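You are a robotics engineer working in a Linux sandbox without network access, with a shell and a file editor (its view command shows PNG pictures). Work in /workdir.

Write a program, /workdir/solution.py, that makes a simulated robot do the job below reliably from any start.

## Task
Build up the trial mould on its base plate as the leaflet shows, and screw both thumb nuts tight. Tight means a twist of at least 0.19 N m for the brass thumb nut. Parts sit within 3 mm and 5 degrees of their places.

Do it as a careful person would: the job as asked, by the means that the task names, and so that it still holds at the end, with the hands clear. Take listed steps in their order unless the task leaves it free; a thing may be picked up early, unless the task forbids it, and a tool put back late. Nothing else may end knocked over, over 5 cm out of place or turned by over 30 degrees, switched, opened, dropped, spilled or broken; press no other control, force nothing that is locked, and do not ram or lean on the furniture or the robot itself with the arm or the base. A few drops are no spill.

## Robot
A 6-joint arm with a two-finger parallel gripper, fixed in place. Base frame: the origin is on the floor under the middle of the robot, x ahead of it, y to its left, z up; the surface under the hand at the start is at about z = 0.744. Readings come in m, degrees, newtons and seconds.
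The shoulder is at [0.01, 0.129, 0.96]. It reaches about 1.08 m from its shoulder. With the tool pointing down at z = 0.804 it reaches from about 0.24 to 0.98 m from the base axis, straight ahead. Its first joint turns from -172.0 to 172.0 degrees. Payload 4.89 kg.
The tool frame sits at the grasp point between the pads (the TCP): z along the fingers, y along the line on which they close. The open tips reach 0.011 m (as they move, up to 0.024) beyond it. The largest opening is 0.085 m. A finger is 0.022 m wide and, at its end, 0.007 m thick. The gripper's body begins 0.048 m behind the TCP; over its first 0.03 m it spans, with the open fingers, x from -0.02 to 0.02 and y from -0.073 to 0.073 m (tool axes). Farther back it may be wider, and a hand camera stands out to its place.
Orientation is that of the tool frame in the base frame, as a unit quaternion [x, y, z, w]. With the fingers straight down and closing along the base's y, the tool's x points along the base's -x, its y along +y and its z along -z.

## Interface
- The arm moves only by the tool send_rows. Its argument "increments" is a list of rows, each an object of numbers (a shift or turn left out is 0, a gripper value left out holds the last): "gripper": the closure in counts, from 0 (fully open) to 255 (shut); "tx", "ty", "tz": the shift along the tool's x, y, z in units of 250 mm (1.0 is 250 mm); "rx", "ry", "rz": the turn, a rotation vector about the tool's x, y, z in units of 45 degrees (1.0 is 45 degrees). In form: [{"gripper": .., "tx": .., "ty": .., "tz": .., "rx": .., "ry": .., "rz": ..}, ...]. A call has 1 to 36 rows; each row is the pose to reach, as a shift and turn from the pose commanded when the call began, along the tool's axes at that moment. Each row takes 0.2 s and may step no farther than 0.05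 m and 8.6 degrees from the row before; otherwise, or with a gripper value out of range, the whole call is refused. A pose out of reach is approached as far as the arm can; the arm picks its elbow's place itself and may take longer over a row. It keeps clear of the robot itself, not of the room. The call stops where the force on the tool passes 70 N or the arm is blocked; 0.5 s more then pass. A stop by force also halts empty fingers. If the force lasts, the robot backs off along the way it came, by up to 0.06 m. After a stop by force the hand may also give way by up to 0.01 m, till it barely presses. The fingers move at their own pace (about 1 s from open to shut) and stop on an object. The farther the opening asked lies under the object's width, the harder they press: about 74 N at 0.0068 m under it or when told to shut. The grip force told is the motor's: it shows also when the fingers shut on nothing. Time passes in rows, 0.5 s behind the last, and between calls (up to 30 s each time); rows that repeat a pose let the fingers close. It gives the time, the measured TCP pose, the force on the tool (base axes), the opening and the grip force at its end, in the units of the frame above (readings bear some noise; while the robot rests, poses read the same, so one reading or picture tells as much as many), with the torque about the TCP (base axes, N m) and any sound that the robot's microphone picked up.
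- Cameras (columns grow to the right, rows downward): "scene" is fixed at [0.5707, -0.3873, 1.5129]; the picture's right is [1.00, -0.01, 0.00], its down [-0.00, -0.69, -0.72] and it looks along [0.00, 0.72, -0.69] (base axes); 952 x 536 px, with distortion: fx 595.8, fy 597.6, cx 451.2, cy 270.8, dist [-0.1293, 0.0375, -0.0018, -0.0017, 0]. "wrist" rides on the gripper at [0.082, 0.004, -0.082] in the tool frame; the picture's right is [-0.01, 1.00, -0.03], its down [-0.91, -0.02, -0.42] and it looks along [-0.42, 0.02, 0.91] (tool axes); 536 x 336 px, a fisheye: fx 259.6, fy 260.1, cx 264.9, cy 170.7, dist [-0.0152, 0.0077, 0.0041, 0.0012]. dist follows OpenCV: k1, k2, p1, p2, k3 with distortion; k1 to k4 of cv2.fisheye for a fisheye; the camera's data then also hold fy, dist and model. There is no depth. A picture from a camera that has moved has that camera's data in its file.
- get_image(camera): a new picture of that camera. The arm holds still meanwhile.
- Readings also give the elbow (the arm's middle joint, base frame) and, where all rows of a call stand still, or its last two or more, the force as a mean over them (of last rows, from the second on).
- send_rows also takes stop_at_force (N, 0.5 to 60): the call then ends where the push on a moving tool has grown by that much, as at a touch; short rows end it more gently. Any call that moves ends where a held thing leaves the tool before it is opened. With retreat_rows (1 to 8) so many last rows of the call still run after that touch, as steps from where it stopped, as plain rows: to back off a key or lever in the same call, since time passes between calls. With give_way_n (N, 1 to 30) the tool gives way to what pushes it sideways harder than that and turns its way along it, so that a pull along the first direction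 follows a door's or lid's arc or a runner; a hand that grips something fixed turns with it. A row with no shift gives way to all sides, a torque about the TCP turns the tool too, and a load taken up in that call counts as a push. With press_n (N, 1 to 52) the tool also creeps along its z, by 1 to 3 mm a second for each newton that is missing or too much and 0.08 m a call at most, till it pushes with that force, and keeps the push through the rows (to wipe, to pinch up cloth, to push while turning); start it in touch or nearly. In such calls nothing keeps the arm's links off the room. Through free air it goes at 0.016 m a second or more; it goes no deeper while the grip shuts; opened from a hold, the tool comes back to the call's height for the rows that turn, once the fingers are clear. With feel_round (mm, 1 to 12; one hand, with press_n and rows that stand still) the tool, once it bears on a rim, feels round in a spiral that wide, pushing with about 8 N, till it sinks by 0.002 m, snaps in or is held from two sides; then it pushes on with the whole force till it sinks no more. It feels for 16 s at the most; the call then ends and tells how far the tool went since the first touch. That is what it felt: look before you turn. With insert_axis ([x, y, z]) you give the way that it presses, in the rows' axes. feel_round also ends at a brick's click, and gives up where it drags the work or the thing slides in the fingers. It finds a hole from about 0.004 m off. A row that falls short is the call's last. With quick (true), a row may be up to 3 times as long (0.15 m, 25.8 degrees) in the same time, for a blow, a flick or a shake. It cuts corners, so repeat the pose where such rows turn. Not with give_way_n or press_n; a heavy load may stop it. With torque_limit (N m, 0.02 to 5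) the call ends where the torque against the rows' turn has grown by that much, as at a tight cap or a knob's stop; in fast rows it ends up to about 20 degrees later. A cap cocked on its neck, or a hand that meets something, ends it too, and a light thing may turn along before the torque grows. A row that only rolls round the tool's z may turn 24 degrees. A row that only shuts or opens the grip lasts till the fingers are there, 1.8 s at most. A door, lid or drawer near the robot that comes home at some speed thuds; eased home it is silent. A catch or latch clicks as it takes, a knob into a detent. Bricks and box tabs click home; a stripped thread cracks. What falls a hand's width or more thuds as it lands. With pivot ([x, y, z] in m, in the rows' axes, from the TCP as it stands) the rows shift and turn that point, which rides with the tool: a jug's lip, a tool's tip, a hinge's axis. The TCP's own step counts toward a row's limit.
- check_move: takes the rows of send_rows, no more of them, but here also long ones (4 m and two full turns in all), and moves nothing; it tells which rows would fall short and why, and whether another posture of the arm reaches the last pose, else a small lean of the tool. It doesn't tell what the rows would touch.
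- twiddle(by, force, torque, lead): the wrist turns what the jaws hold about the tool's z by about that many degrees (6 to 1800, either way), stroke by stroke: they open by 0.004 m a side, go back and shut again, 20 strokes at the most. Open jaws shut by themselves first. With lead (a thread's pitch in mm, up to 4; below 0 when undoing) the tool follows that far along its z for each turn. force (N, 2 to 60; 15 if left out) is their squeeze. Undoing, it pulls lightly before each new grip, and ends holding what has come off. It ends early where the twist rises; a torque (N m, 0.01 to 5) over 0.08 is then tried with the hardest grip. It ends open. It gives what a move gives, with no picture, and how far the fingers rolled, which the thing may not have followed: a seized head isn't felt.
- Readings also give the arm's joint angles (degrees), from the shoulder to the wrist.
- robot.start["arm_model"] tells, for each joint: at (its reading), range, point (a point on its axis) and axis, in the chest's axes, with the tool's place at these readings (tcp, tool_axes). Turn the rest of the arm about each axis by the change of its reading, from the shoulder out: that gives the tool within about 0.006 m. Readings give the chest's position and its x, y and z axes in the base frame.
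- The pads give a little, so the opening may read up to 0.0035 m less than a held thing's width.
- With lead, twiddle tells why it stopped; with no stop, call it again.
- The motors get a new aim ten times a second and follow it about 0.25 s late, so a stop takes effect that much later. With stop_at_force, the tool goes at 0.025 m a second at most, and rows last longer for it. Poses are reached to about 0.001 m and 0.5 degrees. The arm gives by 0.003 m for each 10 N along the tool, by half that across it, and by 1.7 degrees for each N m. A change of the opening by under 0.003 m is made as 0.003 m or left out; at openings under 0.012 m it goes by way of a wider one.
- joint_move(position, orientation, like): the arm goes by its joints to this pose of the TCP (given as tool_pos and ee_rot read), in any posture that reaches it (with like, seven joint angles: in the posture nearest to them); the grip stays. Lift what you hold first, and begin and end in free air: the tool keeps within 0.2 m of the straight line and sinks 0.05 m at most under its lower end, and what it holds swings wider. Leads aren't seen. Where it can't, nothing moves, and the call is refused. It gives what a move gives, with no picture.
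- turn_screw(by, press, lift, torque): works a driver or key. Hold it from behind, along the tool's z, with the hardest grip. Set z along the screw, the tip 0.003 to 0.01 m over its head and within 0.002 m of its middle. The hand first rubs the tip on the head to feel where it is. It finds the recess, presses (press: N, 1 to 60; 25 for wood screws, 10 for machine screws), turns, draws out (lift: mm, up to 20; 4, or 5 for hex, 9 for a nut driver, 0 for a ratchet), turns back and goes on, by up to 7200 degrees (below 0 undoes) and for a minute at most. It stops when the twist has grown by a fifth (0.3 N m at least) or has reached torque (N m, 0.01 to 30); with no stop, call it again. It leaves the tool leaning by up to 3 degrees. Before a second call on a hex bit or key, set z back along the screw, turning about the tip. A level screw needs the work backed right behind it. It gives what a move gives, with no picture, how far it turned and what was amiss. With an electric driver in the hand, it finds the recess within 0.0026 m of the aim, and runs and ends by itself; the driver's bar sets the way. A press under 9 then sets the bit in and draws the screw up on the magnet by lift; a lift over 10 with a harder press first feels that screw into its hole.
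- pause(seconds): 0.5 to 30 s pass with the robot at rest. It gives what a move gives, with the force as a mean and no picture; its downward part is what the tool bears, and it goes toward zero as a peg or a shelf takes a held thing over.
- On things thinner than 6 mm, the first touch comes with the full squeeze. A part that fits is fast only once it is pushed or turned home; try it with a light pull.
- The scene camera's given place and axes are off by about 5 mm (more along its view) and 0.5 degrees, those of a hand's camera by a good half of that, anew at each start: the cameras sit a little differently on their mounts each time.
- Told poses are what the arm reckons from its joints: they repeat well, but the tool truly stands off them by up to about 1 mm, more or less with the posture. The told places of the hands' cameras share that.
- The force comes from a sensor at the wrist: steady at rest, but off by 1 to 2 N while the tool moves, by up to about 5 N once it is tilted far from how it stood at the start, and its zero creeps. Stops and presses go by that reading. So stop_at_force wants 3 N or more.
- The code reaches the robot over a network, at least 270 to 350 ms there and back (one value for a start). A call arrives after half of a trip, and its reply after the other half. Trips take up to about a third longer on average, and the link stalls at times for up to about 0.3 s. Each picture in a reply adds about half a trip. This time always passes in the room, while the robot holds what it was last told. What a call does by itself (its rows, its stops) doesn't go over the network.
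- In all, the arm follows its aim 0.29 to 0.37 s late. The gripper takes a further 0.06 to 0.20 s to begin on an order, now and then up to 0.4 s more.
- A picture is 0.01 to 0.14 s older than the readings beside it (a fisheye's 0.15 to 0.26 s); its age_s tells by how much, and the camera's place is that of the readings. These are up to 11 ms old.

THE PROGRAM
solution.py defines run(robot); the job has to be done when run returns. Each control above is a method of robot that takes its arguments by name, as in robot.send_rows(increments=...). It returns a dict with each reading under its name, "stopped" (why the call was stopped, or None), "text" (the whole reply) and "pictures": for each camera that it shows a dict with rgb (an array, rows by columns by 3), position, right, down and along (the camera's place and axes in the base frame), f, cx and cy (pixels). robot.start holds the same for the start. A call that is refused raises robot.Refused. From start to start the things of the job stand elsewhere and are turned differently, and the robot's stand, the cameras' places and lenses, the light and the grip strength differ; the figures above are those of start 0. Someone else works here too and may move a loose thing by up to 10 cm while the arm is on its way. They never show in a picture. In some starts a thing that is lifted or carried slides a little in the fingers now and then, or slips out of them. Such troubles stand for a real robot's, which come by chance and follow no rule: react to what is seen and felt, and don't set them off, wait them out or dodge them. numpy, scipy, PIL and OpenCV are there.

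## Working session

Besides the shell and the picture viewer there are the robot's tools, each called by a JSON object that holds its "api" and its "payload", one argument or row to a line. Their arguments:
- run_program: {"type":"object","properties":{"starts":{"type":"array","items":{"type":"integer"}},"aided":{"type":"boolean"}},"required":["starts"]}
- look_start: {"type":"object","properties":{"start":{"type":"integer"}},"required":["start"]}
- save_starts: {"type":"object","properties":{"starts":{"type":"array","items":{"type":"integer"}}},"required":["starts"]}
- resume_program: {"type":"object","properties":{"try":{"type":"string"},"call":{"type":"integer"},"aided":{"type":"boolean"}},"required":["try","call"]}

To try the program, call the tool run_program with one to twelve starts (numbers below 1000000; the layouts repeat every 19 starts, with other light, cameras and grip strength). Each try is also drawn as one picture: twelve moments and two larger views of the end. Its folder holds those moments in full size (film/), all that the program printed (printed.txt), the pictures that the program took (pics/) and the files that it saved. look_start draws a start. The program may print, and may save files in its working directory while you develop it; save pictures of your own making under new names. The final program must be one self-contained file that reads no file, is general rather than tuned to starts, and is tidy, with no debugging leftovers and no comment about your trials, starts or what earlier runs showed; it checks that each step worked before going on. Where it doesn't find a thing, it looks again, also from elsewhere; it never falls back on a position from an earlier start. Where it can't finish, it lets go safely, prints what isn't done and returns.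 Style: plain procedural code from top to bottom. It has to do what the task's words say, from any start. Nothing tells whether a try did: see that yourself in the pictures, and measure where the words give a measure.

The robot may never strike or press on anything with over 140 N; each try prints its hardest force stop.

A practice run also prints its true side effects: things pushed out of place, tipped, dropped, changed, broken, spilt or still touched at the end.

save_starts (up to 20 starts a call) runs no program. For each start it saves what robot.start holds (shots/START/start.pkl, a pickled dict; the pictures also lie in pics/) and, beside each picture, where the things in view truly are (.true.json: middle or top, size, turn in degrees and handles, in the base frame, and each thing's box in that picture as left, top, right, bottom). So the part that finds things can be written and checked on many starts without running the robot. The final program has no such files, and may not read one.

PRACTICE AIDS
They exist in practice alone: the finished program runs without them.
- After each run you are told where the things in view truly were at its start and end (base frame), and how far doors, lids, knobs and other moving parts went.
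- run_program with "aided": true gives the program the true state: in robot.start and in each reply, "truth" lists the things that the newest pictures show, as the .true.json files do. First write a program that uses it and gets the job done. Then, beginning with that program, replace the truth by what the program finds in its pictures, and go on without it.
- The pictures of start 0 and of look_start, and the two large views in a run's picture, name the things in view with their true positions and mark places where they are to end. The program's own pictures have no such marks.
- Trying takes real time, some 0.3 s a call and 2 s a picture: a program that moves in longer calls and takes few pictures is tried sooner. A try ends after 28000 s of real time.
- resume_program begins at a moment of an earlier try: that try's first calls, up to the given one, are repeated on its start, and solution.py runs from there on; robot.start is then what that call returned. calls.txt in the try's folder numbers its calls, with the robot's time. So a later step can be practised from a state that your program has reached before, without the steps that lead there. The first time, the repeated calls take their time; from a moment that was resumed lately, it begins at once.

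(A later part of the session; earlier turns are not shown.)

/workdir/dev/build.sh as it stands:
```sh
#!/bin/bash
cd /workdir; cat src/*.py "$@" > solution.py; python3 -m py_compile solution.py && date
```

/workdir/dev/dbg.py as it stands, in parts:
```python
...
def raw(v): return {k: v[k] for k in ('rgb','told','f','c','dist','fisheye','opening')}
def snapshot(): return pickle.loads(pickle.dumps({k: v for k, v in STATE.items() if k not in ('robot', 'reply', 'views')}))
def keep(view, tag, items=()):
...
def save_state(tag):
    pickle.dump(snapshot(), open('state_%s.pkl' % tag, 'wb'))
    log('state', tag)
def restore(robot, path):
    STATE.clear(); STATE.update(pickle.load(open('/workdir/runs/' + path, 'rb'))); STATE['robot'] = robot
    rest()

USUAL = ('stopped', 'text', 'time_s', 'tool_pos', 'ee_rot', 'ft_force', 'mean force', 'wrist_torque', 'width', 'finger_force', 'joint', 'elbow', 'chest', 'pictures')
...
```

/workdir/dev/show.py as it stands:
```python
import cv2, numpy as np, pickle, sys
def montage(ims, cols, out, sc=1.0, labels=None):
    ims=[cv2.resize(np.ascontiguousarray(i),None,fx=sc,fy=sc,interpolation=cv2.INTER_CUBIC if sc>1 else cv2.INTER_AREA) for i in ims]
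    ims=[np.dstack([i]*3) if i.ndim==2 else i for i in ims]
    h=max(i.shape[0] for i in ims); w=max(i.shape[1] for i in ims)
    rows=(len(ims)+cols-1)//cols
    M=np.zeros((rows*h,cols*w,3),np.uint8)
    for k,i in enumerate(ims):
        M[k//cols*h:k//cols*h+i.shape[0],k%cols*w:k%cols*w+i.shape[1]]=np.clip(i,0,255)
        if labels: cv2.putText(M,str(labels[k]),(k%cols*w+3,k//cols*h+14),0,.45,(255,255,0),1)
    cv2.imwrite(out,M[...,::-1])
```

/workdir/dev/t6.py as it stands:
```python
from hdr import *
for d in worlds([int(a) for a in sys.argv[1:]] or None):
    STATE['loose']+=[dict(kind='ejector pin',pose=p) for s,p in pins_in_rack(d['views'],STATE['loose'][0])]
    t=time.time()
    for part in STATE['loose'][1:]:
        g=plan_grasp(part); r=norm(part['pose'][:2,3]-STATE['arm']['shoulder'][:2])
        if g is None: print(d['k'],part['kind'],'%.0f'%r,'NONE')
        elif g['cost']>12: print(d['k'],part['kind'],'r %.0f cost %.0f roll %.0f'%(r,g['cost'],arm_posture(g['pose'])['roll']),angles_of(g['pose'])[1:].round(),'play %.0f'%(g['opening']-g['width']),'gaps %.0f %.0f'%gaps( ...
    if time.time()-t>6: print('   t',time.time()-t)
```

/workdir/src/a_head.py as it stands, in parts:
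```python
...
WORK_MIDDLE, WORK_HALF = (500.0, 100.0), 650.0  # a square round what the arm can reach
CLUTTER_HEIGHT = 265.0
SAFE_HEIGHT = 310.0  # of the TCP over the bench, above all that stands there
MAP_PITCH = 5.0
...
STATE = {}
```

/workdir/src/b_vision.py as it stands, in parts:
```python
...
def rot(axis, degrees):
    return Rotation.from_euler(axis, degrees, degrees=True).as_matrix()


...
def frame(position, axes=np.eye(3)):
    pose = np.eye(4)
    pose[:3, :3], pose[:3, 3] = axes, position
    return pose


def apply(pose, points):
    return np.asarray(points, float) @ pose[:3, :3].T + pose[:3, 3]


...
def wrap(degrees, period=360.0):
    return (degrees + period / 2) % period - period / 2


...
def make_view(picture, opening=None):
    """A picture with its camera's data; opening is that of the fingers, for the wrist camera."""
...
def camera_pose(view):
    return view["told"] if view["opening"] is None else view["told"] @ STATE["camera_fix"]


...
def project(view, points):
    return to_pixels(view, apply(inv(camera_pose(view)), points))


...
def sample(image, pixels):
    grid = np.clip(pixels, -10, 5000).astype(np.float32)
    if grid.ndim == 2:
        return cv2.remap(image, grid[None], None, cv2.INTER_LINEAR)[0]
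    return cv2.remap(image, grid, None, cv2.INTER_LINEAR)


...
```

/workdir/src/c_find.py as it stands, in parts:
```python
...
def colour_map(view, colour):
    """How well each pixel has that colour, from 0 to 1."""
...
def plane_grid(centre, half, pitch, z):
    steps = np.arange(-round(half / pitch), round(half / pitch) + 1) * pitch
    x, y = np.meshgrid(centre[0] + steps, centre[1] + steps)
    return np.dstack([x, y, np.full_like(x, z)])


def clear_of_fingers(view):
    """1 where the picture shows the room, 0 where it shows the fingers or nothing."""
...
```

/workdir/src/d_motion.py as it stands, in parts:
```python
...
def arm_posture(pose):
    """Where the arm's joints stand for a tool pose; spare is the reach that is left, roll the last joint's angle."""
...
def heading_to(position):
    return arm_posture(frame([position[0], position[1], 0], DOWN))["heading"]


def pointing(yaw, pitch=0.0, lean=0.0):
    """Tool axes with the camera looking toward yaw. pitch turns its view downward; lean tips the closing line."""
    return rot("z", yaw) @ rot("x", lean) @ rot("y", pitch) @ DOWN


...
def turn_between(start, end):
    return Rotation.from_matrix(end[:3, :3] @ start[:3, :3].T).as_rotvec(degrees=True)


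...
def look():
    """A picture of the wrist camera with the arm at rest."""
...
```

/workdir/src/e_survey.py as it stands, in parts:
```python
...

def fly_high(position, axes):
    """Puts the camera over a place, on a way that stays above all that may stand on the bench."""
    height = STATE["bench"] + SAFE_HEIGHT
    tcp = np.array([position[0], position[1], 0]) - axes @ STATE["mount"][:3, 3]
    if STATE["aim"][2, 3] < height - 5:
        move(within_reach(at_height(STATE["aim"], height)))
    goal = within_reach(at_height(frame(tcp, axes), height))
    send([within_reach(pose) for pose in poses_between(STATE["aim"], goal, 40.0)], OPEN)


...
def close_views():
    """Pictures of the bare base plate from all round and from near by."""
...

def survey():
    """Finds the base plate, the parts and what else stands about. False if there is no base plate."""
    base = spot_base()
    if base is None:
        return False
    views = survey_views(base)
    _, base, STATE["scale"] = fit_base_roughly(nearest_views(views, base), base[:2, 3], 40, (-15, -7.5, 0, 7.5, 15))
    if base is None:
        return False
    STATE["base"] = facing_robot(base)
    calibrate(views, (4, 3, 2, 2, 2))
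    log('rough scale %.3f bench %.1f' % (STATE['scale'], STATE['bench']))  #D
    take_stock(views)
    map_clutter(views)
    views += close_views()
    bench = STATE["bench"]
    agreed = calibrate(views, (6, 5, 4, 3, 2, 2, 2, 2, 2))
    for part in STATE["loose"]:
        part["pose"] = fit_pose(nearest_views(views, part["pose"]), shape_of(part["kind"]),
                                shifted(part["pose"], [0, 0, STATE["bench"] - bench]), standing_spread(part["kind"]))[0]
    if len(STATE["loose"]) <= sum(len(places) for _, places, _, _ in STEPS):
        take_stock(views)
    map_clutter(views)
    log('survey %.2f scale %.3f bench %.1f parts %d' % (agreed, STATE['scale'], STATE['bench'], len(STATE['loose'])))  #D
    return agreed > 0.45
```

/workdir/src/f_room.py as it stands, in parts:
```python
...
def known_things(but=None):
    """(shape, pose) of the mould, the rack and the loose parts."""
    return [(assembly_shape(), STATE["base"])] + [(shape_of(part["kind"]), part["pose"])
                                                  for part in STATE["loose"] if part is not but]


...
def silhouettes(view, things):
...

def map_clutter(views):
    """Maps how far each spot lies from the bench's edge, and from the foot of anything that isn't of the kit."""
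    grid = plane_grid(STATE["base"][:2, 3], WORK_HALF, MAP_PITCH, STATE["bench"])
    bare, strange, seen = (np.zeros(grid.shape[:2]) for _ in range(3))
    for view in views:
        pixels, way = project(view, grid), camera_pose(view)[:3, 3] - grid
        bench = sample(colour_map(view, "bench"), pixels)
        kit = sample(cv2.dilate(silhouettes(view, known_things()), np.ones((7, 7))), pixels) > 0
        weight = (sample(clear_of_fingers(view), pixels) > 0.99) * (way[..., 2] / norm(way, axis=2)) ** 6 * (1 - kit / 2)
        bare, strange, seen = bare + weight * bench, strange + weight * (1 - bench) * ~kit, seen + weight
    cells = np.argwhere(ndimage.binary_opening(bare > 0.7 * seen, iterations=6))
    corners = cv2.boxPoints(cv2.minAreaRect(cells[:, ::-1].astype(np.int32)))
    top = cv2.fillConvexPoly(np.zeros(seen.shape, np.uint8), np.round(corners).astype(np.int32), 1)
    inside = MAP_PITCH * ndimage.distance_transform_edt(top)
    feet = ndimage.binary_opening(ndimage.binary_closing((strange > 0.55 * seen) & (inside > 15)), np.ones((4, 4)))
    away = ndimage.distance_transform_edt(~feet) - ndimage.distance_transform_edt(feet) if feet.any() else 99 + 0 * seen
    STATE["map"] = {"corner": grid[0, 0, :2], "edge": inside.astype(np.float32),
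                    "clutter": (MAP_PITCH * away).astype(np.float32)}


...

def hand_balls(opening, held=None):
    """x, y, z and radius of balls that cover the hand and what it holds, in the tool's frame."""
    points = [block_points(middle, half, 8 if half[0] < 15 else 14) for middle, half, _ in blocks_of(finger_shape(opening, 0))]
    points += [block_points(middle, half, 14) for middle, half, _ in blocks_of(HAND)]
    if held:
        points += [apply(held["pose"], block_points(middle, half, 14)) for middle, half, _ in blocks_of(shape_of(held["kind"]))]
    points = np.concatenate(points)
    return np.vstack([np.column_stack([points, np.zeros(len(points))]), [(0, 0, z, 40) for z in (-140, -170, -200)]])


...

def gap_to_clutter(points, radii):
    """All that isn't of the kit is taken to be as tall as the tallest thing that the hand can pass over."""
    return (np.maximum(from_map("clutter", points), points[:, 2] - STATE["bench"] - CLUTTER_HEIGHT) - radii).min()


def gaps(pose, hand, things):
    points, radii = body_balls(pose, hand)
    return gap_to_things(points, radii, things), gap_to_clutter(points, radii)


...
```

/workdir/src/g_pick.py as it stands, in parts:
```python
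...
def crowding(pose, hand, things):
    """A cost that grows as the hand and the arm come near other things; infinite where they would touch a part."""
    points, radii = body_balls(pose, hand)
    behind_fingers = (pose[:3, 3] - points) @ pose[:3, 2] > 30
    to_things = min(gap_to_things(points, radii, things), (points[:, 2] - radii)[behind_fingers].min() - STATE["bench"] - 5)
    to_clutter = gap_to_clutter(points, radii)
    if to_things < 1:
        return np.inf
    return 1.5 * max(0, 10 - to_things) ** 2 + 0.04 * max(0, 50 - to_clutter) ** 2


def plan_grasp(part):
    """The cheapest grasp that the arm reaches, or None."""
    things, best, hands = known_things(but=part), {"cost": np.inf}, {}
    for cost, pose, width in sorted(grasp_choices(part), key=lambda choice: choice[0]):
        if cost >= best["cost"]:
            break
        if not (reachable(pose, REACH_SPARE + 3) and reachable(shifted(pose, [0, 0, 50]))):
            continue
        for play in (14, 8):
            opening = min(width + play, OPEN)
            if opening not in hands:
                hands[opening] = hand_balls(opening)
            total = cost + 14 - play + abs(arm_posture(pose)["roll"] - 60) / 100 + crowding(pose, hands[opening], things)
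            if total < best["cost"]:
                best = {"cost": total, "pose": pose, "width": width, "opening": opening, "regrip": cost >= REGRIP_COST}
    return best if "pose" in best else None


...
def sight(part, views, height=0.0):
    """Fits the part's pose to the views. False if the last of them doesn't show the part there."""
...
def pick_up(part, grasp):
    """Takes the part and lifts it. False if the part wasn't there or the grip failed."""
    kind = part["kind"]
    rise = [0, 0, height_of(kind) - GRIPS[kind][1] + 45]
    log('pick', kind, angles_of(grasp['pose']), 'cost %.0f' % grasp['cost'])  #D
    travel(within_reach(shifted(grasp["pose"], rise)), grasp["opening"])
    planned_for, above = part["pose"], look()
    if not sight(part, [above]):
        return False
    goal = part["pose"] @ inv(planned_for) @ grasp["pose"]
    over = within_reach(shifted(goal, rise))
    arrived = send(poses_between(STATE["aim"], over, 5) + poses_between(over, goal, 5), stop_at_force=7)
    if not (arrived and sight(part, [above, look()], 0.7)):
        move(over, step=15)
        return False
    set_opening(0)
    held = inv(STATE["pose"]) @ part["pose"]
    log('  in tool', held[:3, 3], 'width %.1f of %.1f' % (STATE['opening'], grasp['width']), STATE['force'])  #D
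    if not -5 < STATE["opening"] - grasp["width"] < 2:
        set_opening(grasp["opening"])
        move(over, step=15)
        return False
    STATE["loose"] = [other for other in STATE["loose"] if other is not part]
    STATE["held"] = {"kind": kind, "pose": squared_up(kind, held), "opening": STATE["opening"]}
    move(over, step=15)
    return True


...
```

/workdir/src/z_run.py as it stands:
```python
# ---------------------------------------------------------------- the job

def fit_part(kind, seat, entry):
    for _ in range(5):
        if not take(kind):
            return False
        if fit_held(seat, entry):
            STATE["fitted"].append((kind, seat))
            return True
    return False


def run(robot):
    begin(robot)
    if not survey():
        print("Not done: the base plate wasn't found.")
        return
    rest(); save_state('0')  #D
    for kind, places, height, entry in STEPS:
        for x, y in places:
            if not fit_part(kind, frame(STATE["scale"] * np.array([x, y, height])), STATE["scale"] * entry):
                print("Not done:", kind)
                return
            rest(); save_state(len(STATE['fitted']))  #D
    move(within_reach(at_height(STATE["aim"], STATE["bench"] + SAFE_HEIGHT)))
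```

View /workdir/v/a.png

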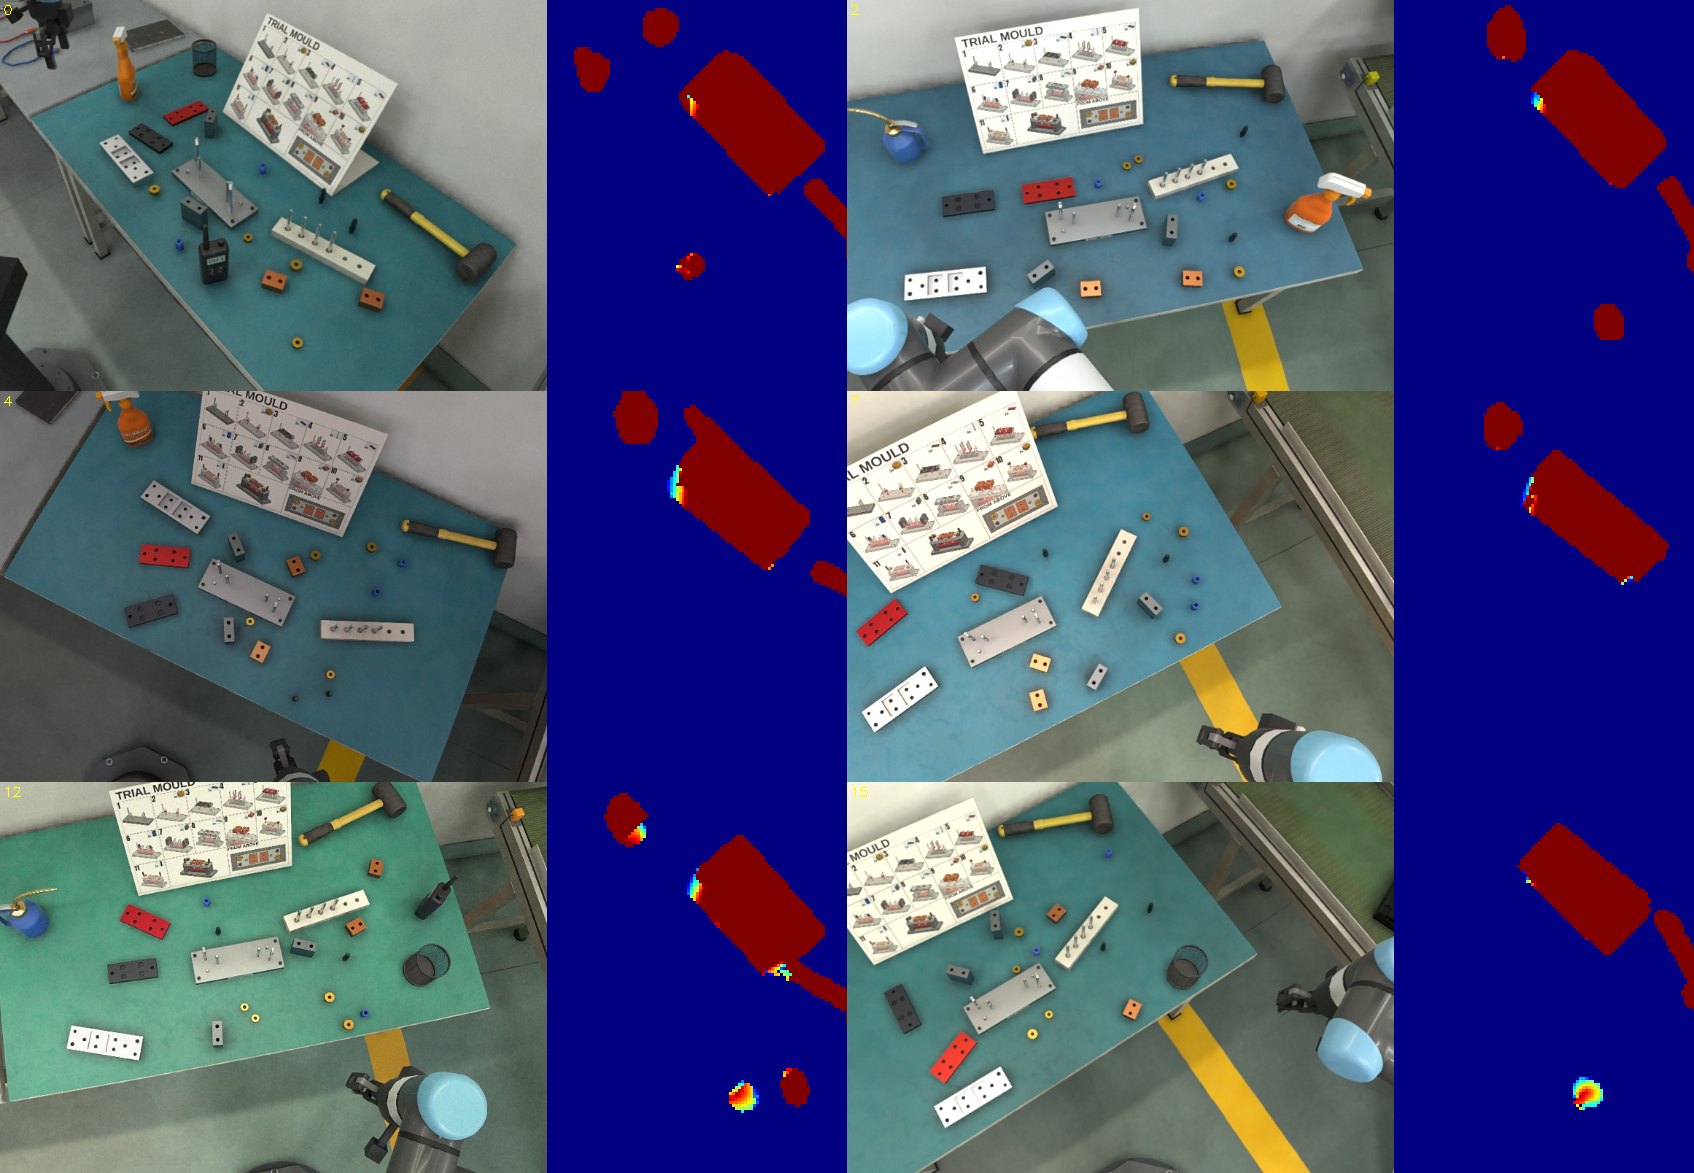

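```bash
cd /workdir/dev && cat >> hdr.py <<'EOF'
def log(*a): pass
def keep(*a): pass
def triangulate(obs,x0):
    from scipy.optimize import least_squares
    r=least_squares(lambda p:np.concatenate([project(v,p[None])[0]-q for v,q in obs]),x0); return r.x,r.cost
def load(f):
    d=pickle.load(open(glob.glob('/workdir/runs/'+f)[0],'rb')); STATE.update(d['state']); return d['view']
EOF
python3 - <<'EOF'
from hdr import *
a=load('016*/k006*'); b=load('016*/k007*')
for o in ([(a,(243/2,398/2)),(b,(533/2,68/2))],[(a,(335/2,383/2)),(b,(487/2,165/2))]):
    p,c=triangulate(o,np.array([550,130,900.])); print(p,p[2]-STATE['bench'],c)
EOF
(OMP_NUM_THREADS=1 python3 t6.py 0 1 2 3 4 5 6 7 8 > /tmp/a & OMP_NUM_THREADS=1 python3 t6.py 9 10 11 12 13 14 15 16 17 18 > /tmp/b; wait; cat /tmp/a /tmp/b)
```

```text
[564.48 147.2  926.66] 182.52204823375882 0.28634283429093593
[592.63 158.12 865.65] 121.50651067729711 1.0968398904462464
0 stop collar r 641 cost 108 roll 25 [28.  0.] play 14 gaps 8 21 R
0 thumb nut r 718 cost 60 roll -24 [10.  0.] play 14 gaps 12 35 R
0 return spring r 781 cost 20 roll -2 [-10.   0.] play 14 gaps 52 35 
0 riser block r 788 cost 53 roll 55 [-10.   0.] play 14 gaps 62 17 
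0 core insert r 662 cost 92 roll 97 [28.  0.] play 14 gaps 32 26 R
0 leader pin r 879 cost 16 roll -30 [-6.  0.] play 14 gaps 37 35 
0 leader pin r 855 cost 119 roll 119 [42. -0.] play 14 gaps 9 21 R
0 ejector pin r 732 cost 12 roll 3 [10.  0.] play 14 gaps 11 44 
   t 7.850346326828003
1 core plate r 874 cost 90 roll 85 [0. 0.] play 8 gaps 55 4 
1 thumb nut r 902 cost 32 roll -9 [0. 0.] play 14 gaps 32 22 
1 core insert r 851 cost 24 roll 48 [0. 0.] play 14 gaps 30 26 
2 thumb nut r 765 cost 51 roll -23 [-10.   0.] play 14 gaps 10 50 R
2 leader pin r 918 cost 68 roll 76 [-28.   0.] play 14 gaps 39 56 R
3 ejector plate r 917 cost 74 roll 57 [-3.  0.] play 8 gaps 39 10 
3 stop collar r 786 cost 27 roll 66 [-6.  0.] play 8 gaps 7 154 
3 leader pin r 950 cost 67 roll -22 [-10.   0.] play 14 gaps 29 12 
4 core plate r 917 cost 51 roll 105 [3. 0.] play 14 gaps 49 15 
4 stop collar r 700 cost 42 roll -9 [6. 0.] play 14 gaps 5 220 
4 thumb nut r 934 cost 57 roll -21 [-15.   0.] play 14 gaps 12 45 R
4 thumb nut r 1042 cost 91 roll 144 [42.  0.] play 14 gaps 21 35 R
4 return spring r 1064 cost 103 roll 152 [50.  0.] play 14 gaps 7 77 R
5 ejector plate r 613 cost 54 roll 0 [0. 0.] play 14 gaps 9 252 R
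5 thumb nut r 822 cost 42 roll -55 [0. 0.] play 14 gaps 33 18 
5 return spring r 856 cost 16 roll -16 [-6.  0.] play 14 gaps 21 35 
6 leader pin r 785 cost 23 roll -65 [-10.   0.] play 14 gaps 11 33 
7 retainer plate 945 NONE
7 stop collar r 973 cost 55 roll 16 [-15.   0.] play 14 gaps 31 148 R
7 thumb nut r 937 cost 46 roll 20 [-6.  0.] play 14 gaps 59 233 R
8 stop collar r 939 cost 74 roll -5 [-10.   0.] play 14 gaps 27 10 
8 core insert r 989 cost 62 roll -8 [-21.   0.] play 14 gaps 58 102 R
8 leader pin r 935 cost 56 roll -13 [-10.   0.] play 14 gaps 57 16 
9 stop collar r 970 cost 56 roll -15 [-15.   0.] play 14 gaps 59 54 R
10 riser block r 658 cost 31 roll 69 [0. 0.] play 8 gaps 6 303 
10 core insert r 983 cost 101 roll 17 [-21.   0.] play 14 gaps 42 122 R
10 leader pin r 999 cost 77 roll -48 [-28.   0.] play 14 gaps 47 36 R
11 retainer plate r 944 cost 19 roll -40 [-10.   0.] play 14 gaps 27 36 
12 retainer plate r 971 cost 84 roll 131 [10.  0.] play 14 gaps 31 34 R
12 return spring r 958 cost 53 roll 0 [-10.   0.] play 14 gaps 30 18 
12 core insert r 1023 cost 666 roll -1 [-28.   0.] play 14 gaps 47 -68 R
12 core insert r 853 cost 98 roll 132 [21.  0.] play 14 gaps 20 20 R
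12 ejector pin r 897 cost 23 roll 93 [-10.   0.] play 14 gaps 13 32 
13 ejector plate r 889 cost 36 roll -55 [0. 0.] play 14 gaps 77 20 
13 riser block r 890 cost 55 roll 11 [-10.   0.] play 14 gaps 34 39 R
14 return spring r 925 cost 129 roll 74 [-28.   0.] play 14 gaps 18 11 R
14 leader pin r 873 cost 24 roll 46 [-10.   0.] play 14 gaps 17 31 
14 ejector pin r 817 cost 19 roll 20 [10.  0.] play 14 gaps 9 36 
14 ejector pin r 824 cost 19 roll 28 [10.  0.] play 14 gaps 11 35 
14 ejector pin r 832 cost 19 roll 26 [10.  0.] play 14 gaps 11 36 
14 ejector pin r 841 cost 28 roll 156 [-10.   0.] play 8 gaps 9 36 
15 stop collar r 778 cost 28 roll -10 [0. 0.] play 14 gaps 6 125 
15 return spring r 1013 cost 124 roll -150 [42.  0.] play 14 gaps 29 19 R
15 riser block r 901 cost 98 roll 16 [-10.   0.] play 14 gaps 34 15 R
15 leader pin r 743 cost 69 roll 3 [-28.   0.] play 14 gaps 17 46 R
15 leader pin r 831 cost 77 roll 53 [35.  0.] play 14 gaps 99 44 R
15 ejector pin r 767 cost 14 roll 79 [-10.   0.] play 14 gaps 12 41 
15 ejector pin r 786 cost 26 roll 13 [10.  0.] play 14 gaps 12 30 
15 ejector pin r 805 cost 26 roll 12 [10.  0.] play 14 gaps 12 31 
   t 6.200929403305054
16 stop collar r 854 cost 64 roll 56 [-21.   0.] play 14 gaps 15 42 R
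16 core insert r 531 cost 40 roll 79 [0. 0.] play 14 gaps 33 180 R
17 retainer plate r 896 cost 43 roll 66 [0. 0.] play 14 gaps 22 17 
17 return spring r 1039 cost 77 roll -20 [-35.   0.] play 14 gaps 19 45 R
17 core insert r 702 cost 32 roll 84 [3. 0.] play 14 gaps 6 209 
18 riser block r 840 cost 34 roll -13 [-10.   0.] play 14 gaps 46 26 
18 riser block r 823 cost 38 roll 38 [0. 0.] play 14 gaps 35 19 
```

```bash
cd /workdir/dev && python3 - <<'EOF'
from hdr import *
from scipy.optimize import least_squares
sv=make_view(pickle.load(open("/workdir/shots/0/start.pkl",'rb'))['pictures']['scene'])
def f(p):
    x,y,yaw,w,h,lean=p
    P=frame([x,y,744],rot('z',yaw)@rot('x',-lean))
    return (project(sv,apply(P,[[w/2,0,0],[w/2,0,h],[-w/2,0,0],[-w/2,0,h]]))-[[602,266],[681,111],[443,168],[497,33]]).ravel()
r=least_squares(f,[700,600,-30,400,300,20]); print(r.x,r.cost)
sv=make_view(pickle.load(open("/workdir/shots/21/start.pkl",'rb'))['pictures']['scene'])
def g(p):
    x,y,yaw,w,h,lean=p
    P=frame([x,y,744],rot('z',yaw)@rot('x',-lean))
    q=(np.array([[1142,129],[1138,9],[983,153],[955,36]])-[847,0])*1.371+[150,0]
    return (project(sv,apply(P,[[w/2,0,0],[w/2,0,h],[-w/2,0,0],[-w/2,0,h]]))-q).ravel()
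r=least_squares(g,[700,600,-45,400,300,20]); print(r.x,r.cost)
EOF
```

```text
[709.4  583.93 -47.22 444.01 312.44  30.43] 0.2379636490269471
[674.93 659.11 -47.59 414.05 306.    30.65] 2.011241700816354
```

```bash
cd /workdir && python3 - <<'EOF'
p='src/f_room.py'; s=open(p).read()
a=s.index('def map_clutter'); b=s.index('def hand_balls')
s=s[:a]+'''def kit_mask(view):
    return cv2.dilate(silhouettes(view, known_things()), np.ones((7, 7)))


def distance_to(mask, pitch):
    return (pitch * ndimage.distance_transform_edt(~mask) if mask.any() else np.full(mask.shape, 500)).astype(np.float32)


def carve(views, columns):
    """Which points over a foot may belong to the thing: no view shows the bench through them, and not all show the kit."""
    bare, strange = np.zeros((2, *columns.shape[:2]), bool)
    for view in views:
        pixels, bench = project(view, columns), (colour_map(view, "bench") > 0.5) & (clear_of_fingers(view) > 0)
        blur = 6 * view["f"][0] / norm(columns - camera_pose(view)[:3, 3], axis=2)
        bare |= sample(distance_to(~bench, 1), pixels) > blur
        strange |= sample(distance_to(~bench & (kit_mask(view) == 0), 1), pixels) <= blur
    return strange & ~bare if views else ~bare


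def map_clutter(views, side_views=()):
    """Maps the bench's top, and the room that is taken by things that aren't of the kit."""
    grid = plane_grid(STATE["base"][:2, 3], WORK_HALF, MAP_PITCH, STATE["bench"])
    bare, strange, seen = np.zeros((3, *grid.shape[:2]))
    for view in views:
        pixels, way = project(view, grid), camera_pose(view)[:3, 3] - grid
        bench, kit = sample(colour_map(view, "bench"), pixels), sample(kit_mask(view), pixels) > 0
        weight = (sample(clear_of_fingers(view), pixels) > 0.99) * (way[..., 2] / norm(way, axis=2)) ** 6 * (1 - kit / 2)
        bare, strange, seen = bare + weight * bench, strange + weight * (1 - bench) * ~kit, seen + weight
    cells = np.argwhere(ndimage.binary_opening(bare > 0.7 * seen, iterations=6))
    corners = cv2.boxPoints(cv2.minAreaRect(cells[:, ::-1].astype(np.int32)))
    top = cv2.fillConvexPoly(np.zeros(seen.shape, np.uint8), np.round(corners).astype(np.int32), 1)
    inside = distance_to(top == 0, MAP_PITCH)
    feet = ndimage.binary_opening(ndimage.binary_closing((strange > 0.55 * seen) & (inside > 15)), np.ones((4, 4)))
    heights = CLUTTER_HEIGHT * feet
    leaflet = distance_to(distance_to(~feet, MAP_PITCH) > 70, MAP_PITCH) < 105
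    if leaflet.any():
        _, (wide, deep), turn = cv2.minAreaRect(grid[leaflet & feet][:, :2].astype(np.float32))
        back = rot("z", turn + 90 * (wide > deep))[:, 0]
        depth = (grid[leaflet & feet] - STATE["base"][:3, 3]) @ back
        heights[leaflet & feet] = np.minimum(25 + LEAFLET_SLOPE * (np.abs(depth) - np.abs(depth).min()), CLUTTER_HEIGHT)
    labels, count = ndimage.label(feet & ~leaflet)
    things = [grid[labels == label].mean(0) for label in range(1, count + 1)]
    levels = np.arange(0, CLUTTER_HEIGHT + 120, MAP_PITCH)
    taken = levels < heights[..., None]
    for spot, pair in side_views:
        foot = labels == 1 + np.argmin([norm(thing - spot) for thing in things] or [0])
        if foot.any():
            taken[foot] &= (levels < LOW_CLUTTER) | carve(pair, grid[foot][:, None] + levels[:, None] * [0, 0, 1])
    pieces = ndimage.label(taken, np.ones((3, 3, 3)))[0]
    STATE["map"] = {"corner": grid[0, 0], "edge": inside, "things": things,
                    "clutter": distance_to(np.isin(pieces, pieces[..., 0][feet]), MAP_PITCH)}


def from_map(layer, points):
    """How far the points lie from the clutter, or inside the bench's edge."""
    values = STATE["map"][layer]
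    cells = (np.asarray(points) - STATE["map"]["corner"]) / MAP_PITCH
    return ndimage.map_coordinates(values, cells.T[:values.ndim], order=1, mode="nearest")


'''+s[b:]
a=s.index('def gap_to_clutter'); b=s.index('def gaps(')
s=s[:a]+'''def gap_to_clutter(points, radii):
    return (from_map("clutter", points) - radii).min()


'''+s[b:]
open(p,'w').write(s)

p='src/a_head.py'; s=open(p).read()
s=s.replace('CLUTTER_HEIGHT = 265.0\n','''CLUTTER_HEIGHT = 265.0  # taken for anything on the bench whose height hasn't been measured
LOW_CLUTTER = 120.0  # a measured thing counts as this tall at least
LEAFLET_SLOPE = 2.2  # the leaflet leans back on its stand, and is no steeper than this
''')
open(p,'w').write(s)

p='src/e_survey.py'; s=open(p).read()
s=s.replace('''def survey():''','''def clutter_views():
    """(spot, two pictures) for each thing that the arm has to reach over, with the bench behind it to show its height."""
    shoulder, pairs = STATE["arm"]["shoulder"], []
    arm_ways = np.concatenate([np.linspace(shoulder, part["pose"][:3, 3], 30) for part in STATE["loose"]] or [[shoulder]])
    for spot in STATE["map"]["things"]:
        if norm((arm_ways - spot)[:, :2], axis=1).min() < 170 and norm((spot - shoulder)[:2]) < 1000:
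            inward = apply(STATE["base"], [100, 100, 0]) - spot
            inward = np.clip(wrap(np.degrees(np.arctan2(inward[1], inward[0])) - heading_to(spot)), -90, 90)
            pairs.append((spot, []))
            for turn in (inward - 35, inward + 35):
                yaw = heading_to(spot) + turn
                fly_high(spot - rot("z", yaw) @ [230, 0, 0], pointing(yaw, -5), 420)
                pairs[-1][1].append(look())
                keep(pairs[-1][1][-1], 'clutter')  #D
    return pairs


def survey():''')
s=s.replace('''def fly_high(position, axes):''','''def fly_high(position, axes, height=SAFE_HEIGHT):''')
s=s.replace('''    height = STATE["bench"] + SAFE_HEIGHT
    tcp''','''    height += STATE["bench"]
    tcp''')
s=s.replace('''    map_clutter(views)
    views += close_views()''','''    map_clutter(views)
    side_views = clutter_views()
    views += close_views()''')
s=s.replace('''    map_clutter(views)
    log('survey''','''    map_clutter(views, side_views)
    for t in STATE['map']['things']: log('  thing', t, 380 - from_map('clutter', t + [[x, y, 380] for x in range(-40, 41, 10) for y in range(-40, 41, 10)]).min())  #D
    log('survey''')
open(p,'w').write(s)

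p='src/g_pick.py'; s=open(p).read()
s=s.replace("0.04 * max(0, 50 - to_clutter) ** 2","0.08 * max(0, 40 - to_clutter) ** 2")
s=s.replace('''            total = cost + 14 - play + abs(arm_posture(pose)["roll"] - 60) / 100 + crowding(pose, hands[opening], things)
''','''            total = cost + 14 - play + abs(arm_posture(pose)["roll"] - 60) / 100 + crowding(pose, hands[opening], things)
            total += 100 * sum(norm(turn_between(pose, blocked)) < 25 for blocked in part.get("blocked", []))
''')
s=s.replace('''    if not (arrived and sight(''','''    if not arrived:
        log('  BLOCKED', (STATE['pose'] - goal)[:3, 3])  #D
        part.setdefault("blocked", []).append(goal)
    if not (arrived and sight(''')
open(p,'w').write(s)
p='dev/dbg.py'; s=open(p).read()
s=s.replace('''if k not in ('robot', 'reply', 'views')}''','''if k not in ('robot', 'reply', 'views', 'map')}''')
s=s.replace('''    log('state', tag)''','''    if not os.path.exists('map.pkl'): pickle.dump(dict(STATE['map'], clutter=np.minimum(STATE['map']['clutter'], 255).astype(np.uint8)), open('map.pkl', 'wb'))
    log('state', tag)''')
s=s.replace('''STATE['robot'] = robot
''','''STATE['robot'] = robot
    STATE['map'] = pickle.load(open('/workdir/runs/' + path.split('/')[0] + '/map.pkl', 'rb')); STATE['map']['clutter'] = STATE['map']['clutter'].astype(np.float32)
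''')
open(p,'w').write(s)
EOF
cd dev; (OMP_NUM_THREADS=1 python3 t6.py 0 1 2 3 4 5 6 7 8 > /tmp/a & OMP_NUM_THREADS=1 python3 t6.py 9 10 11 12 13 14 15 16 17 18 > /tmp/b; wait; cat /tmp/a /tmp/b)
```

```text
0 ejector plate r 658 cost 85 roll 73 [42.  0.] play 14 gaps 13 34 R
0 core plate r 550 cost 115 roll -56 [50.  0.] play 14 gaps 12 51 R
0 thumb nut r 520 cost 41 roll 93 [0. 0.] play 14 gaps 30 17 
0 core insert r 856 cost 178 roll 20 [-10.   0.] play 14 gaps 10 0 R
1 core plate r 874 cost 118 roll 85 [0. 0.] play 8 gaps 55 3 
3 ejector plate r 917 cost 48 roll 58 [-10.   0.] play 14 gaps 35 18 
3 stop collar r 786 cost 27 roll 66 [-6.  0.] play 8 gaps 7 164 
3 stop collar r 801 cost 15 roll 35 [-10.   0.] play 14 gaps 12 32 
3 thumb nut r 872 cost 28 roll -54 [0. 0.] play 14 gaps 12 22 
4 stop collar r 700 cost 42 roll -9 [6. 0.] play 14 gaps 5 231 
4 thumb nut r 934 cost 47 roll -10 [-6.  0.] play 14 gaps 17 37 R
4 thumb nut r 1042 cost 204 roll 5 [-35.   0.] play 14 gaps 39 0 R
4 return spring r 1064 cost 231 roll 152 [50.  0.] play 14 gaps 7 0 R
5 ejector plate r 613 cost 54 roll 0 [0. 0.] play 14 gaps 9 259 R
7 ejector plate r 883 cost 15 roll 119 [0. 0.] play 14 gaps 32 26 
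7 retainer plate 945 NONE
7 stop collar r 973 cost 55 roll 16 [-15.   0.] play 14 gaps 31 79 R
7 thumb nut r 937 cost 46 roll 20 [-6.  0.] play 14 gaps 59 123 R
8 return spring r 809 cost 12 roll -80 [-10.   0.] play 14 gaps 99 37 
8 core insert r 989 cost 618 roll -7 [-35.   0.] play 14 gaps 51 -42 R
8 leader pin r 888 cost 189 roll 64 [21.  0.] play 14 gaps 99 0 R
9 stop collar r 970 cost 78 roll 50 [-35.   0.] play 14 gaps 44 34 R
9 return spring r 831 cost 189 roll 60 [-21.   0.] play 14 gaps 47 0 R
10 riser block r 658 cost 31 roll 69 [0. 0.] play 8 gaps 6 308 
10 core insert r 983 cost 101 roll 17 [-21.   0.] play 14 gaps 42 70 R
10 leader pin r 999 cost 178 roll -24 [-35.   0.] play 14 gaps 34 4 R
11 leader pin r 949 cost 18 roll 4 [-10.   0.] play 14 gaps 37 31 
12 retainer plate r 971 cost 82 roll 131 [10.  0.] play 14 gaps 31 30 R
12 core plate r 768 cost 70 roll -53 [-3.  0.] play 14 gaps 99 35 R
12 core insert r 1023 cost 109 roll -1 [-28.   0.] play 14 gaps 47 43 R
13 ejector plate r 889 cost 35 roll 122 [10.  0.] play 14 gaps 72 22 
13 return spring r 939 cost 83 roll 14 [-28.   0.] play 14 gaps 47 27 R
14 return spring r 925 cost 70 roll -55 [-10.   0.] play 14 gaps 18 13 
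15 stop collar r 778 cost 28 roll -10 [0. 0.] play 14 gaps 6 145 
15 return spring r 1013 cost 68 roll 10 [-28.   0.] play 14 gaps 47 44 R
15 riser block r 901 cost 40 roll 15 [0. 0.] play 14 gaps 34 42 R
16 retainer plate r 836 cost 36 roll 82 [-10.   0.] play 14 gaps 66 22 
16 core insert r 531 cost 40 roll 79 [0. 0.] play 14 gaps 33 400 R
17 return spring r 1039 cost 97 roll 138 [42.  0.] play 14 gaps 52 26 R
17 core insert r 702 cost 32 roll 84 [3. 0.] play 14 gaps 6 223 
18 riser block r 823 cost 15 roll 39 [-6.  0.] play 14 gaps 39 29 
```

```bash
cd /workdir && sed -i 's/cells.T\[:values.ndim\]/cells.T[[1, 0, 2][:values.ndim]]/' src/f_room.py && cd dev; (OMP_NUM_THREADS=1 python3 t6.py 0 1 2 3 4 5 6 7 8 > /tmp/a & OMP_NUM_THREADS=1 python3 t6.py 9 10 11 12 13 14 15 16 17 18 > /tmp/b; wait; cat /tmp/a /tmp/b); cd ..; dev/build.sh dev/dbg.py
```

```text
0 stop collar r 641 cost 91 roll 25 [28.  0.] play 14 gaps 8 25 R
0 thumb nut r 718 cost 51 roll -24 [10.  0.] play 14 gaps 12 43 R
0 core insert r 662 cost 84 roll 97 [28.  0.] play 14 gaps 32 26 R
0 leader pin r 855 cost 17 roll -32 [0. 0.] play 14 gaps 54 26 
1 core plate r 874 cost 98 roll 85 [0. 0.] play 8 gaps 55 6 
2 thumb nut r 765 cost 50 roll -23 [-6.  0.] play 14 gaps 10 34 R
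2 leader pin r 918 cost 63 roll 74 [-21.   0.] play 14 gaps 42 36 R
3 ejector plate r 917 cost 48 roll 58 [-10.   0.] play 14 gaps 35 18 
3 stop collar r 786 cost 27 roll 66 [-6.  0.] play 8 gaps 7 166 
4 core plate r 917 cost 30 roll 105 [3. 0.] play 8 gaps 50 24 
4 stop collar r 700 cost 42 roll -9 [6. 0.] play 14 gaps 5 238 
4 thumb nut r 934 cost 47 roll -0 [-6.  0.] play 14 gaps 21 44 R
4 thumb nut r 1042 cost 84 roll 144 [42.  0.] play 14 gaps 21 36 R
4 return spring r 1064 cost 103 roll 152 [50.  0.] play 14 gaps 7 77 R
5 ejector plate r 613 cost 54 roll 0 [0. 0.] play 14 gaps 9 266 R
7 retainer plate 945 NONE
7 stop collar r 973 cost 55 roll 16 [-15.   0.] play 14 gaps 31 148 R
7 thumb nut r 937 cost 46 roll 20 [-6.  0.] play 14 gaps 59 233 R
8 core insert r 989 cost 62 roll -8 [-21.   0.] play 14 gaps 58 102 R
9 stop collar r 970 cost 56 roll 5 [-15.   0.] play 14 gaps 46 40 R
10 riser block r 658 cost 31 roll 69 [0. 0.] play 8 gaps 6 310 
10 core insert r 983 cost 101 roll 17 [-21.   0.] play 14 gaps 42 122 R
10 leader pin r 999 cost 69 roll 132 [28. -0.] play 14 gaps 99 38 R
12 retainer plate r 971 cost 72 roll 131 [15.  0.] play 14 gaps 34 33 R
12 core insert r 1023 cost 728 roll -1 [-28.   0.] play 14 gaps 47 -48 R
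12 core insert r 853 cost 94 roll 132 [21.  0.] play 14 gaps 20 20 R
13 ejector plate r 889 cost 18 roll 123 [6. 0.] play 14 gaps 74 28 
14 return spring r 925 cost 135 roll 74 [-28.   0.] play 14 gaps 18 11 R
14 ejector pin r 841 cost 12 roll 116 [-3. -0.] play 14 gaps 10 30 
15 stop collar r 778 cost 28 roll -10 [0. 0.] play 14 gaps 6 142 
15 return spring r 1013 cost 121 roll -150 [42.  0.] play 14 gaps 29 19 R
15 riser block r 901 cost 40 roll 15 [0. 0.] play 14 gaps 34 43 R
15 leader pin r 743 cost 65 roll 129 [-21.   0.] play 14 gaps 13 34 R
15 leader pin r 831 cost 43 roll 22 [10.  0.] play 14 gaps 56 20 
16 stop collar r 854 cost 61 roll 56 [-21.   0.] play 14 gaps 15 42 R
16 core insert r 531 cost 40 roll 79 [0. 0.] play 14 gaps 33 180 R
17 retainer plate r 896 cost 24 roll 69 [-10.  -0.] play 14 gaps 22 27 
17 return spring r 1039 cost 76 roll -20 [-35.   0.] play 14 gaps 19 45 R
17 core insert r 702 cost 32 roll 84 [3. 0.] play 14 gaps 6 214 
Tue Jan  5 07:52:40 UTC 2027
```

{"api": "run_program", "payload": {
  "starts": [0]
}}

```text
start 0: the program ran to its end; ended at 1187 s after 481 calls; force stops 0; side effects: none; picture: runs/019_start0/film.png
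truly, at the start (base frame, m): black ejector plate middle [0.362, 0.584, 0.75], turned -37.0 degrees; red retainer plate middle [0.447, 0.707, 0.749], turned 40.0 degrees; silver core plate middle [0.313, 0.488, 0.755], turned 132.0 degrees; ejector pin middle [0.736, 0.281, 0.793], turned 93.0 degrees; ejector pin middle [0.766, 0.263, 0.793], turned 162.0 degrees; ejector pin middle [0.796, 0.245, 0.793], turned 74.0 degrees; ejector pin middle [0.826, 0.227, 0.793], turned 97.0 degrees; brass stop collar middle [0.751, 0.012, 0.749], turned 4.0 degrees; blue return spring middle [0.677, 0.478, 0.758], turned 135.0 degrees; grey riser block middle [0.529, 0.632, 0.775], turned 171.0 degrees; copper core insert middle [0.908, 0.113, 0.755], turned -110.0 degrees; black leader pin middle [0.888, 0.296, 0.769], turned 161.0 degrees; brass stop collar middle [0.646, 0.259, 0.749], turned -18.0 degrees; blue return spring middle [0.495, 0.223, 0.758], turned -99.0 degrees; grey riser block middle [0.52, 0.302, 0.775], turned 56.0 degrees; copper core insert middle [0.706, 0.144, 0.755], turned 73.0 degrees
truly, at the end (base frame, m): black ejector plate middle [0.556, 0.395, 0.777], turned -46.0 degrees; red retainer plate middle [0.556, 0.395, 0.789], turned -46.0 degrees; silver core plate middle [0.556, 0.395, 0.832], turned 134.0 degrees; ejector pin middle [0.563, 0.369, 0.816], turned -172.0 degrees; ejector pin middle [0.53, 0.404, 0.816], turned -169.0 degrees; grey riser block middle [0.613, 0.336, 0.791], turned 134.0 degrees; copper core insert middle [0.54, 0.412, 0.843], turned 134.0 degrees; black leader pin middle [0.487, 0.443, 0.853], turned -105.0 degrees; grey riser block middle [0.498, 0.454, 0.791], turned -46.0 degrees; copper core insert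 middle [0.572, 0.377, 0.843], turned 134.0 degrees; black leader pin middle [0.625, 0.347, 0.853], turned 100.0 degrees; brass thumb nut middle [0.601, 0.324, 0.851], turned -164.0 degrees; brass thumb nut middle [0.51, 0.465, 0.851], turned -158.0 degrees; two-way radio middle [0.578, 0.153, 0.837], turned 21.0 degrees; pin rack middle [0.813, 0.235, 0.755], turned -31.0 degrees; leaflet middle [0.775, 0.632, 0.881], turned -47.0 degrees
```

```bash
cd /workdir && dev/L 'settle|sight|held 0|base 0|mend|in tool' 330
```

```text
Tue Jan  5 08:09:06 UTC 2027
runs/019_start0
  42.9 rough scale 1.035 bench 738.7
 142.7   thing [581.19 153.3  744.14] 209.86934
 142.7   thing [1106.04  281.32  744.14] 260.0
 142.7   thing [249.36 808.76 744.14] 260.0
 142.7   thing [478.63 955.03 744.14] 260.0
 142.7 survey 0.76 scale 1.033 bench 744.1 parts 20
 146.7 state 0
 146.7 pick stop collar [-70.   0.   0.] cost 0
 180.7   lowered [0.54 0.6  0.37] [-0.6  0.4  0.3]
 185.6   seen over 0.77 [-0.11  0.15  1.05]
 187.4 state 1
 187.4 pick stop collar [-0. 10.  0.] cost 10
 219.7   lowered [0.13 0.35 0.83] [-1.   0.1  0.5]
 224.6   seen over 0.81 [-0.13  0.16  1.1 ]
 226.4 state 2
 226.4 pick ejector plate [-37.3   0.    0. ] cost 0
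 257.1   lowered [ 0.46  0.64 -0.25] [-1.3  0.   1.4]
 262.0   seen over 0.79 [-0.14  0.19 -0.17]
 263.8 state 3
 263.8 pick ejector pin [-50.84   0.     0.  ] cost 0
 291.9   lowered [0.62 0.82 0.68] [-1.   0.9  0.8]
 296.0   seen over 0.71 [ 0.55 -0.41  0.12]
 297.8 state 4
 297.8 pick ejector pin [-50.84   0.     0.  ] cost 0
 331.4   lowered [0.38 0.29 0.81] [-0.7  1.2  0.8]
 335.6   seen over 0.61 [ 0.16 -0.14  0.76]
 337.3 state 5
 337.3 pick ejector pin [-50.84   0.     0.  ] cost 0
 366.1   lowered [-0.17  0.32  0.8 ] [-0.5  1.3  0.7]
 370.1   seen over 0.69 [-0.29  0.23  0.76]
 371.9 state 6
 371.9 pick ejector pin [-50.84   0.     0.  ] cost 0
 397.4   lowered [-0.03  0.15  0.66] [-0.6  0.9  0.7]
 401.4   seen over 0.65 [-0.29  0.23 -0.41]
 403.2 state 7
 403.2 pick retainer plate [40.21  0.    0.  ] cost 0
 420.4    SAYS heard: thud
 420.4 DROPPED retainer plate [459.1  673.57 138.08] 9.700000000000001
 420.4    STOP stopped in row 6: the held thing left the tool; the commanded pose is now the measured one
 432.1   again retainer plate 0.89 [441.81 711.46 744.14]
 432.1 pick retainer plate [40.22  0.    0.  ] cost 0
 460.4   lowered [ 0.26  0.48 -0.  ] [-0.3  0.9  0. ]
 465.7   seen over 0.78 [-0.13  0.15 -0.46]
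 467.5 state 8
 467.5 pick return spring [10.  0.  0.] cost 0
 494.6   lowered [0.19 0.36 0.58] [-0.5  1.   1. ]
 499.1   seen over 0.70 [ 0.14 -0.2  -0.28]
 500.9 state 9
 500.9 pick return spring [-90.   0.   0.] cost 1
 525.1   lowered [ 0.16 -0.03  0.5 ] [-0.7  1.1  1.7]
 529.6   seen over 0.72 [ 0.06 -0.11 -0.19]
 531.4 state 10
 531.4 pick riser block [-123.54    0.      0.  ] cost 1
 557.9 SLID
 567.2   lowered [-0.14  0.56 -0.06] [-0.7  0.6  0.7]
 573.0   seen over 0.87 [-0.27  0.3  -0.37]
 574.8 state 11
 574.8 pick riser block [-8.97  0.    0.  ] cost 1
 597.5 SLID
 605.0   lowered [ 0.41  0.33 -0.01] [-0.8  0.8  0.7]
 610.5   seen over 0.87 [ 0.06 -0.05 -0.8 ]
 612.3 state 12
 612.3 pick core plate [-48.4   0.    0. ] cost 0
 641.2   lowered [0.41 0.42 0.64] [-1.2  0.6 -2. ]
 645.7   seen over 0.80 [0.23 0.02 0.59]
 647.4 state 13
 647.4 pick core insert [-110.7    0.     0. ] cost 0
 681.2   lowered [0.43 0.68 0.3 ] [-0.2  1.2 -2.4]
 685.4   seen over 0.78 [-0.09  0.15  0.06]
 687.2 state 14
 687.2 pick core insert [-106.8    0.     0. ] cost 8
 720.6   lowered [ 0.27 -0.27  0.68] [-0.5  1.  -2. ]
 725.0   seen over 0.83 [ 0.15 -0.21  0.32]
 726.8 state 15
 726.8 pick thumb nut [-30.   0.   0.] cost 0
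 756.5   lowered [-0.91  0.19  9.19] [0.  0.9 1.5]
 822.8    SAYS fingers rolled: 970.0 strokes: 6
 822.8   twiddled None [ 0.18 -0.43 34.22] [-116.24   -0.42    0.68] 38.4
 825.2   seen over 0.65 [-0.02  0.01  4.96]
 891.9    SAYS fingers rolled: 900.0 strokes: 6
 891.9   twiddled None [ 0.53 -0.06 30.22] [-116.5    -0.55   -0.2 ] 38.4
 894.3   seen over 0.66 [ 0.04 -0.    1.38]
 920.1    SAYS fingers rolled: 61.0 strokes: 3
 920.1   twiddled the twist at the wrist rose to the torque asked for [ 0.66  0.51 29.82] [-11.59  -0.37  -0.19] 38.4
 922.5   seen over 0.65 [ 0.08 -0.11  0.4 ]
 925.7   seen over 0.66 [ 0.23 -0.26  0.45]
 927.5 state 16
 927.5 pick thumb nut [-60.   0.   0.] cost 0
 955.1   lowered [ 0.63 -0.08  8.34] [-0.3  1.   1. ]
1024.9    SAYS fingers rolled: 1170.0 strokes: 7
1024.9   twiddled None [ 0.29 -0.07 32.76] [-136.31   -0.06   -0.15] 39.1
1027.2   seen over 0.76 [ 0.13 -0.11  4.02]
1099.1    SAYS fingers rolled: 768.0 strokes: 7
1099.1   twiddled the twist at the wrist rose to the torque asked for [ 0.08 -0.13 30.36] [48.77 -0.56  0.12] 39.6
1102.1   seen over 0.60 [ 0.15 -0.14  0.82]
1105.4   seen over 0.67 [ 0.09 -0.1   0.31]
1107.1 state 17
1107.1 pick leader pin [-50.   0.   0.] cost 0
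1134.2   lowered [ 0.25 -0.42 -1.19] [-0.4  1.   1.3]
1136.9   pushed -1.185517448001697 [-0.1  1.2  0.9]
1141.2   seen over 0.67 [ 0.11 -0.09 -0.81]
1143.0 state 18
1143.0 pick leader pin [60. -3.  0.] cost 16
1176.3   lowered [ 0.41  0.83 -0.3 ] [0.1 1.3 1. ]
1179.1   pushed -0.30192130263350236 [0.3 1.1 1.3]
1183.2   seen over 0.73 [ 0.19 -0.13 -1.27]
1185.0 state 19
```

```bash
cd /workdir
cp solution.py dev/first_complete.py; grep -B3 -A1 SLID runs/019_start0/log.txt; cat runs/019_start0/printed.txt | head
```

```text
 544.8   in tool [-0.2   0.09 66.26] width 60.0 of 59.7 [-0.9  0.9  1.2]
 557.9   held 0.31 [ 0.04 -0.02  0.  ] [ 0. -0. -0.] w 60.0
 557.9   held 0.87 [ 0.26 -0.    3.59] [ 0.   -0.12 -0.  ] w 60.0
 557.9 SLID
 557.9   base 0.82 [0.03 0.07 0.  ]
--
 590.2   in tool [-0.26 -0.37 66.27] width 60.0 of 59.7 [-0.3  1.   0.9]
 597.5   held 0.32 [-0.31 -0.06  0.01] [-0.  0. -0.] w 59.6
 597.5   held 0.91 [-0.15 -0.06  4.88] [ 0.    0.18 -0.01] w 59.6
 597.5 SLID
 597.5   base 0.78 [ 0.02 -0.2  -0.  ]
```

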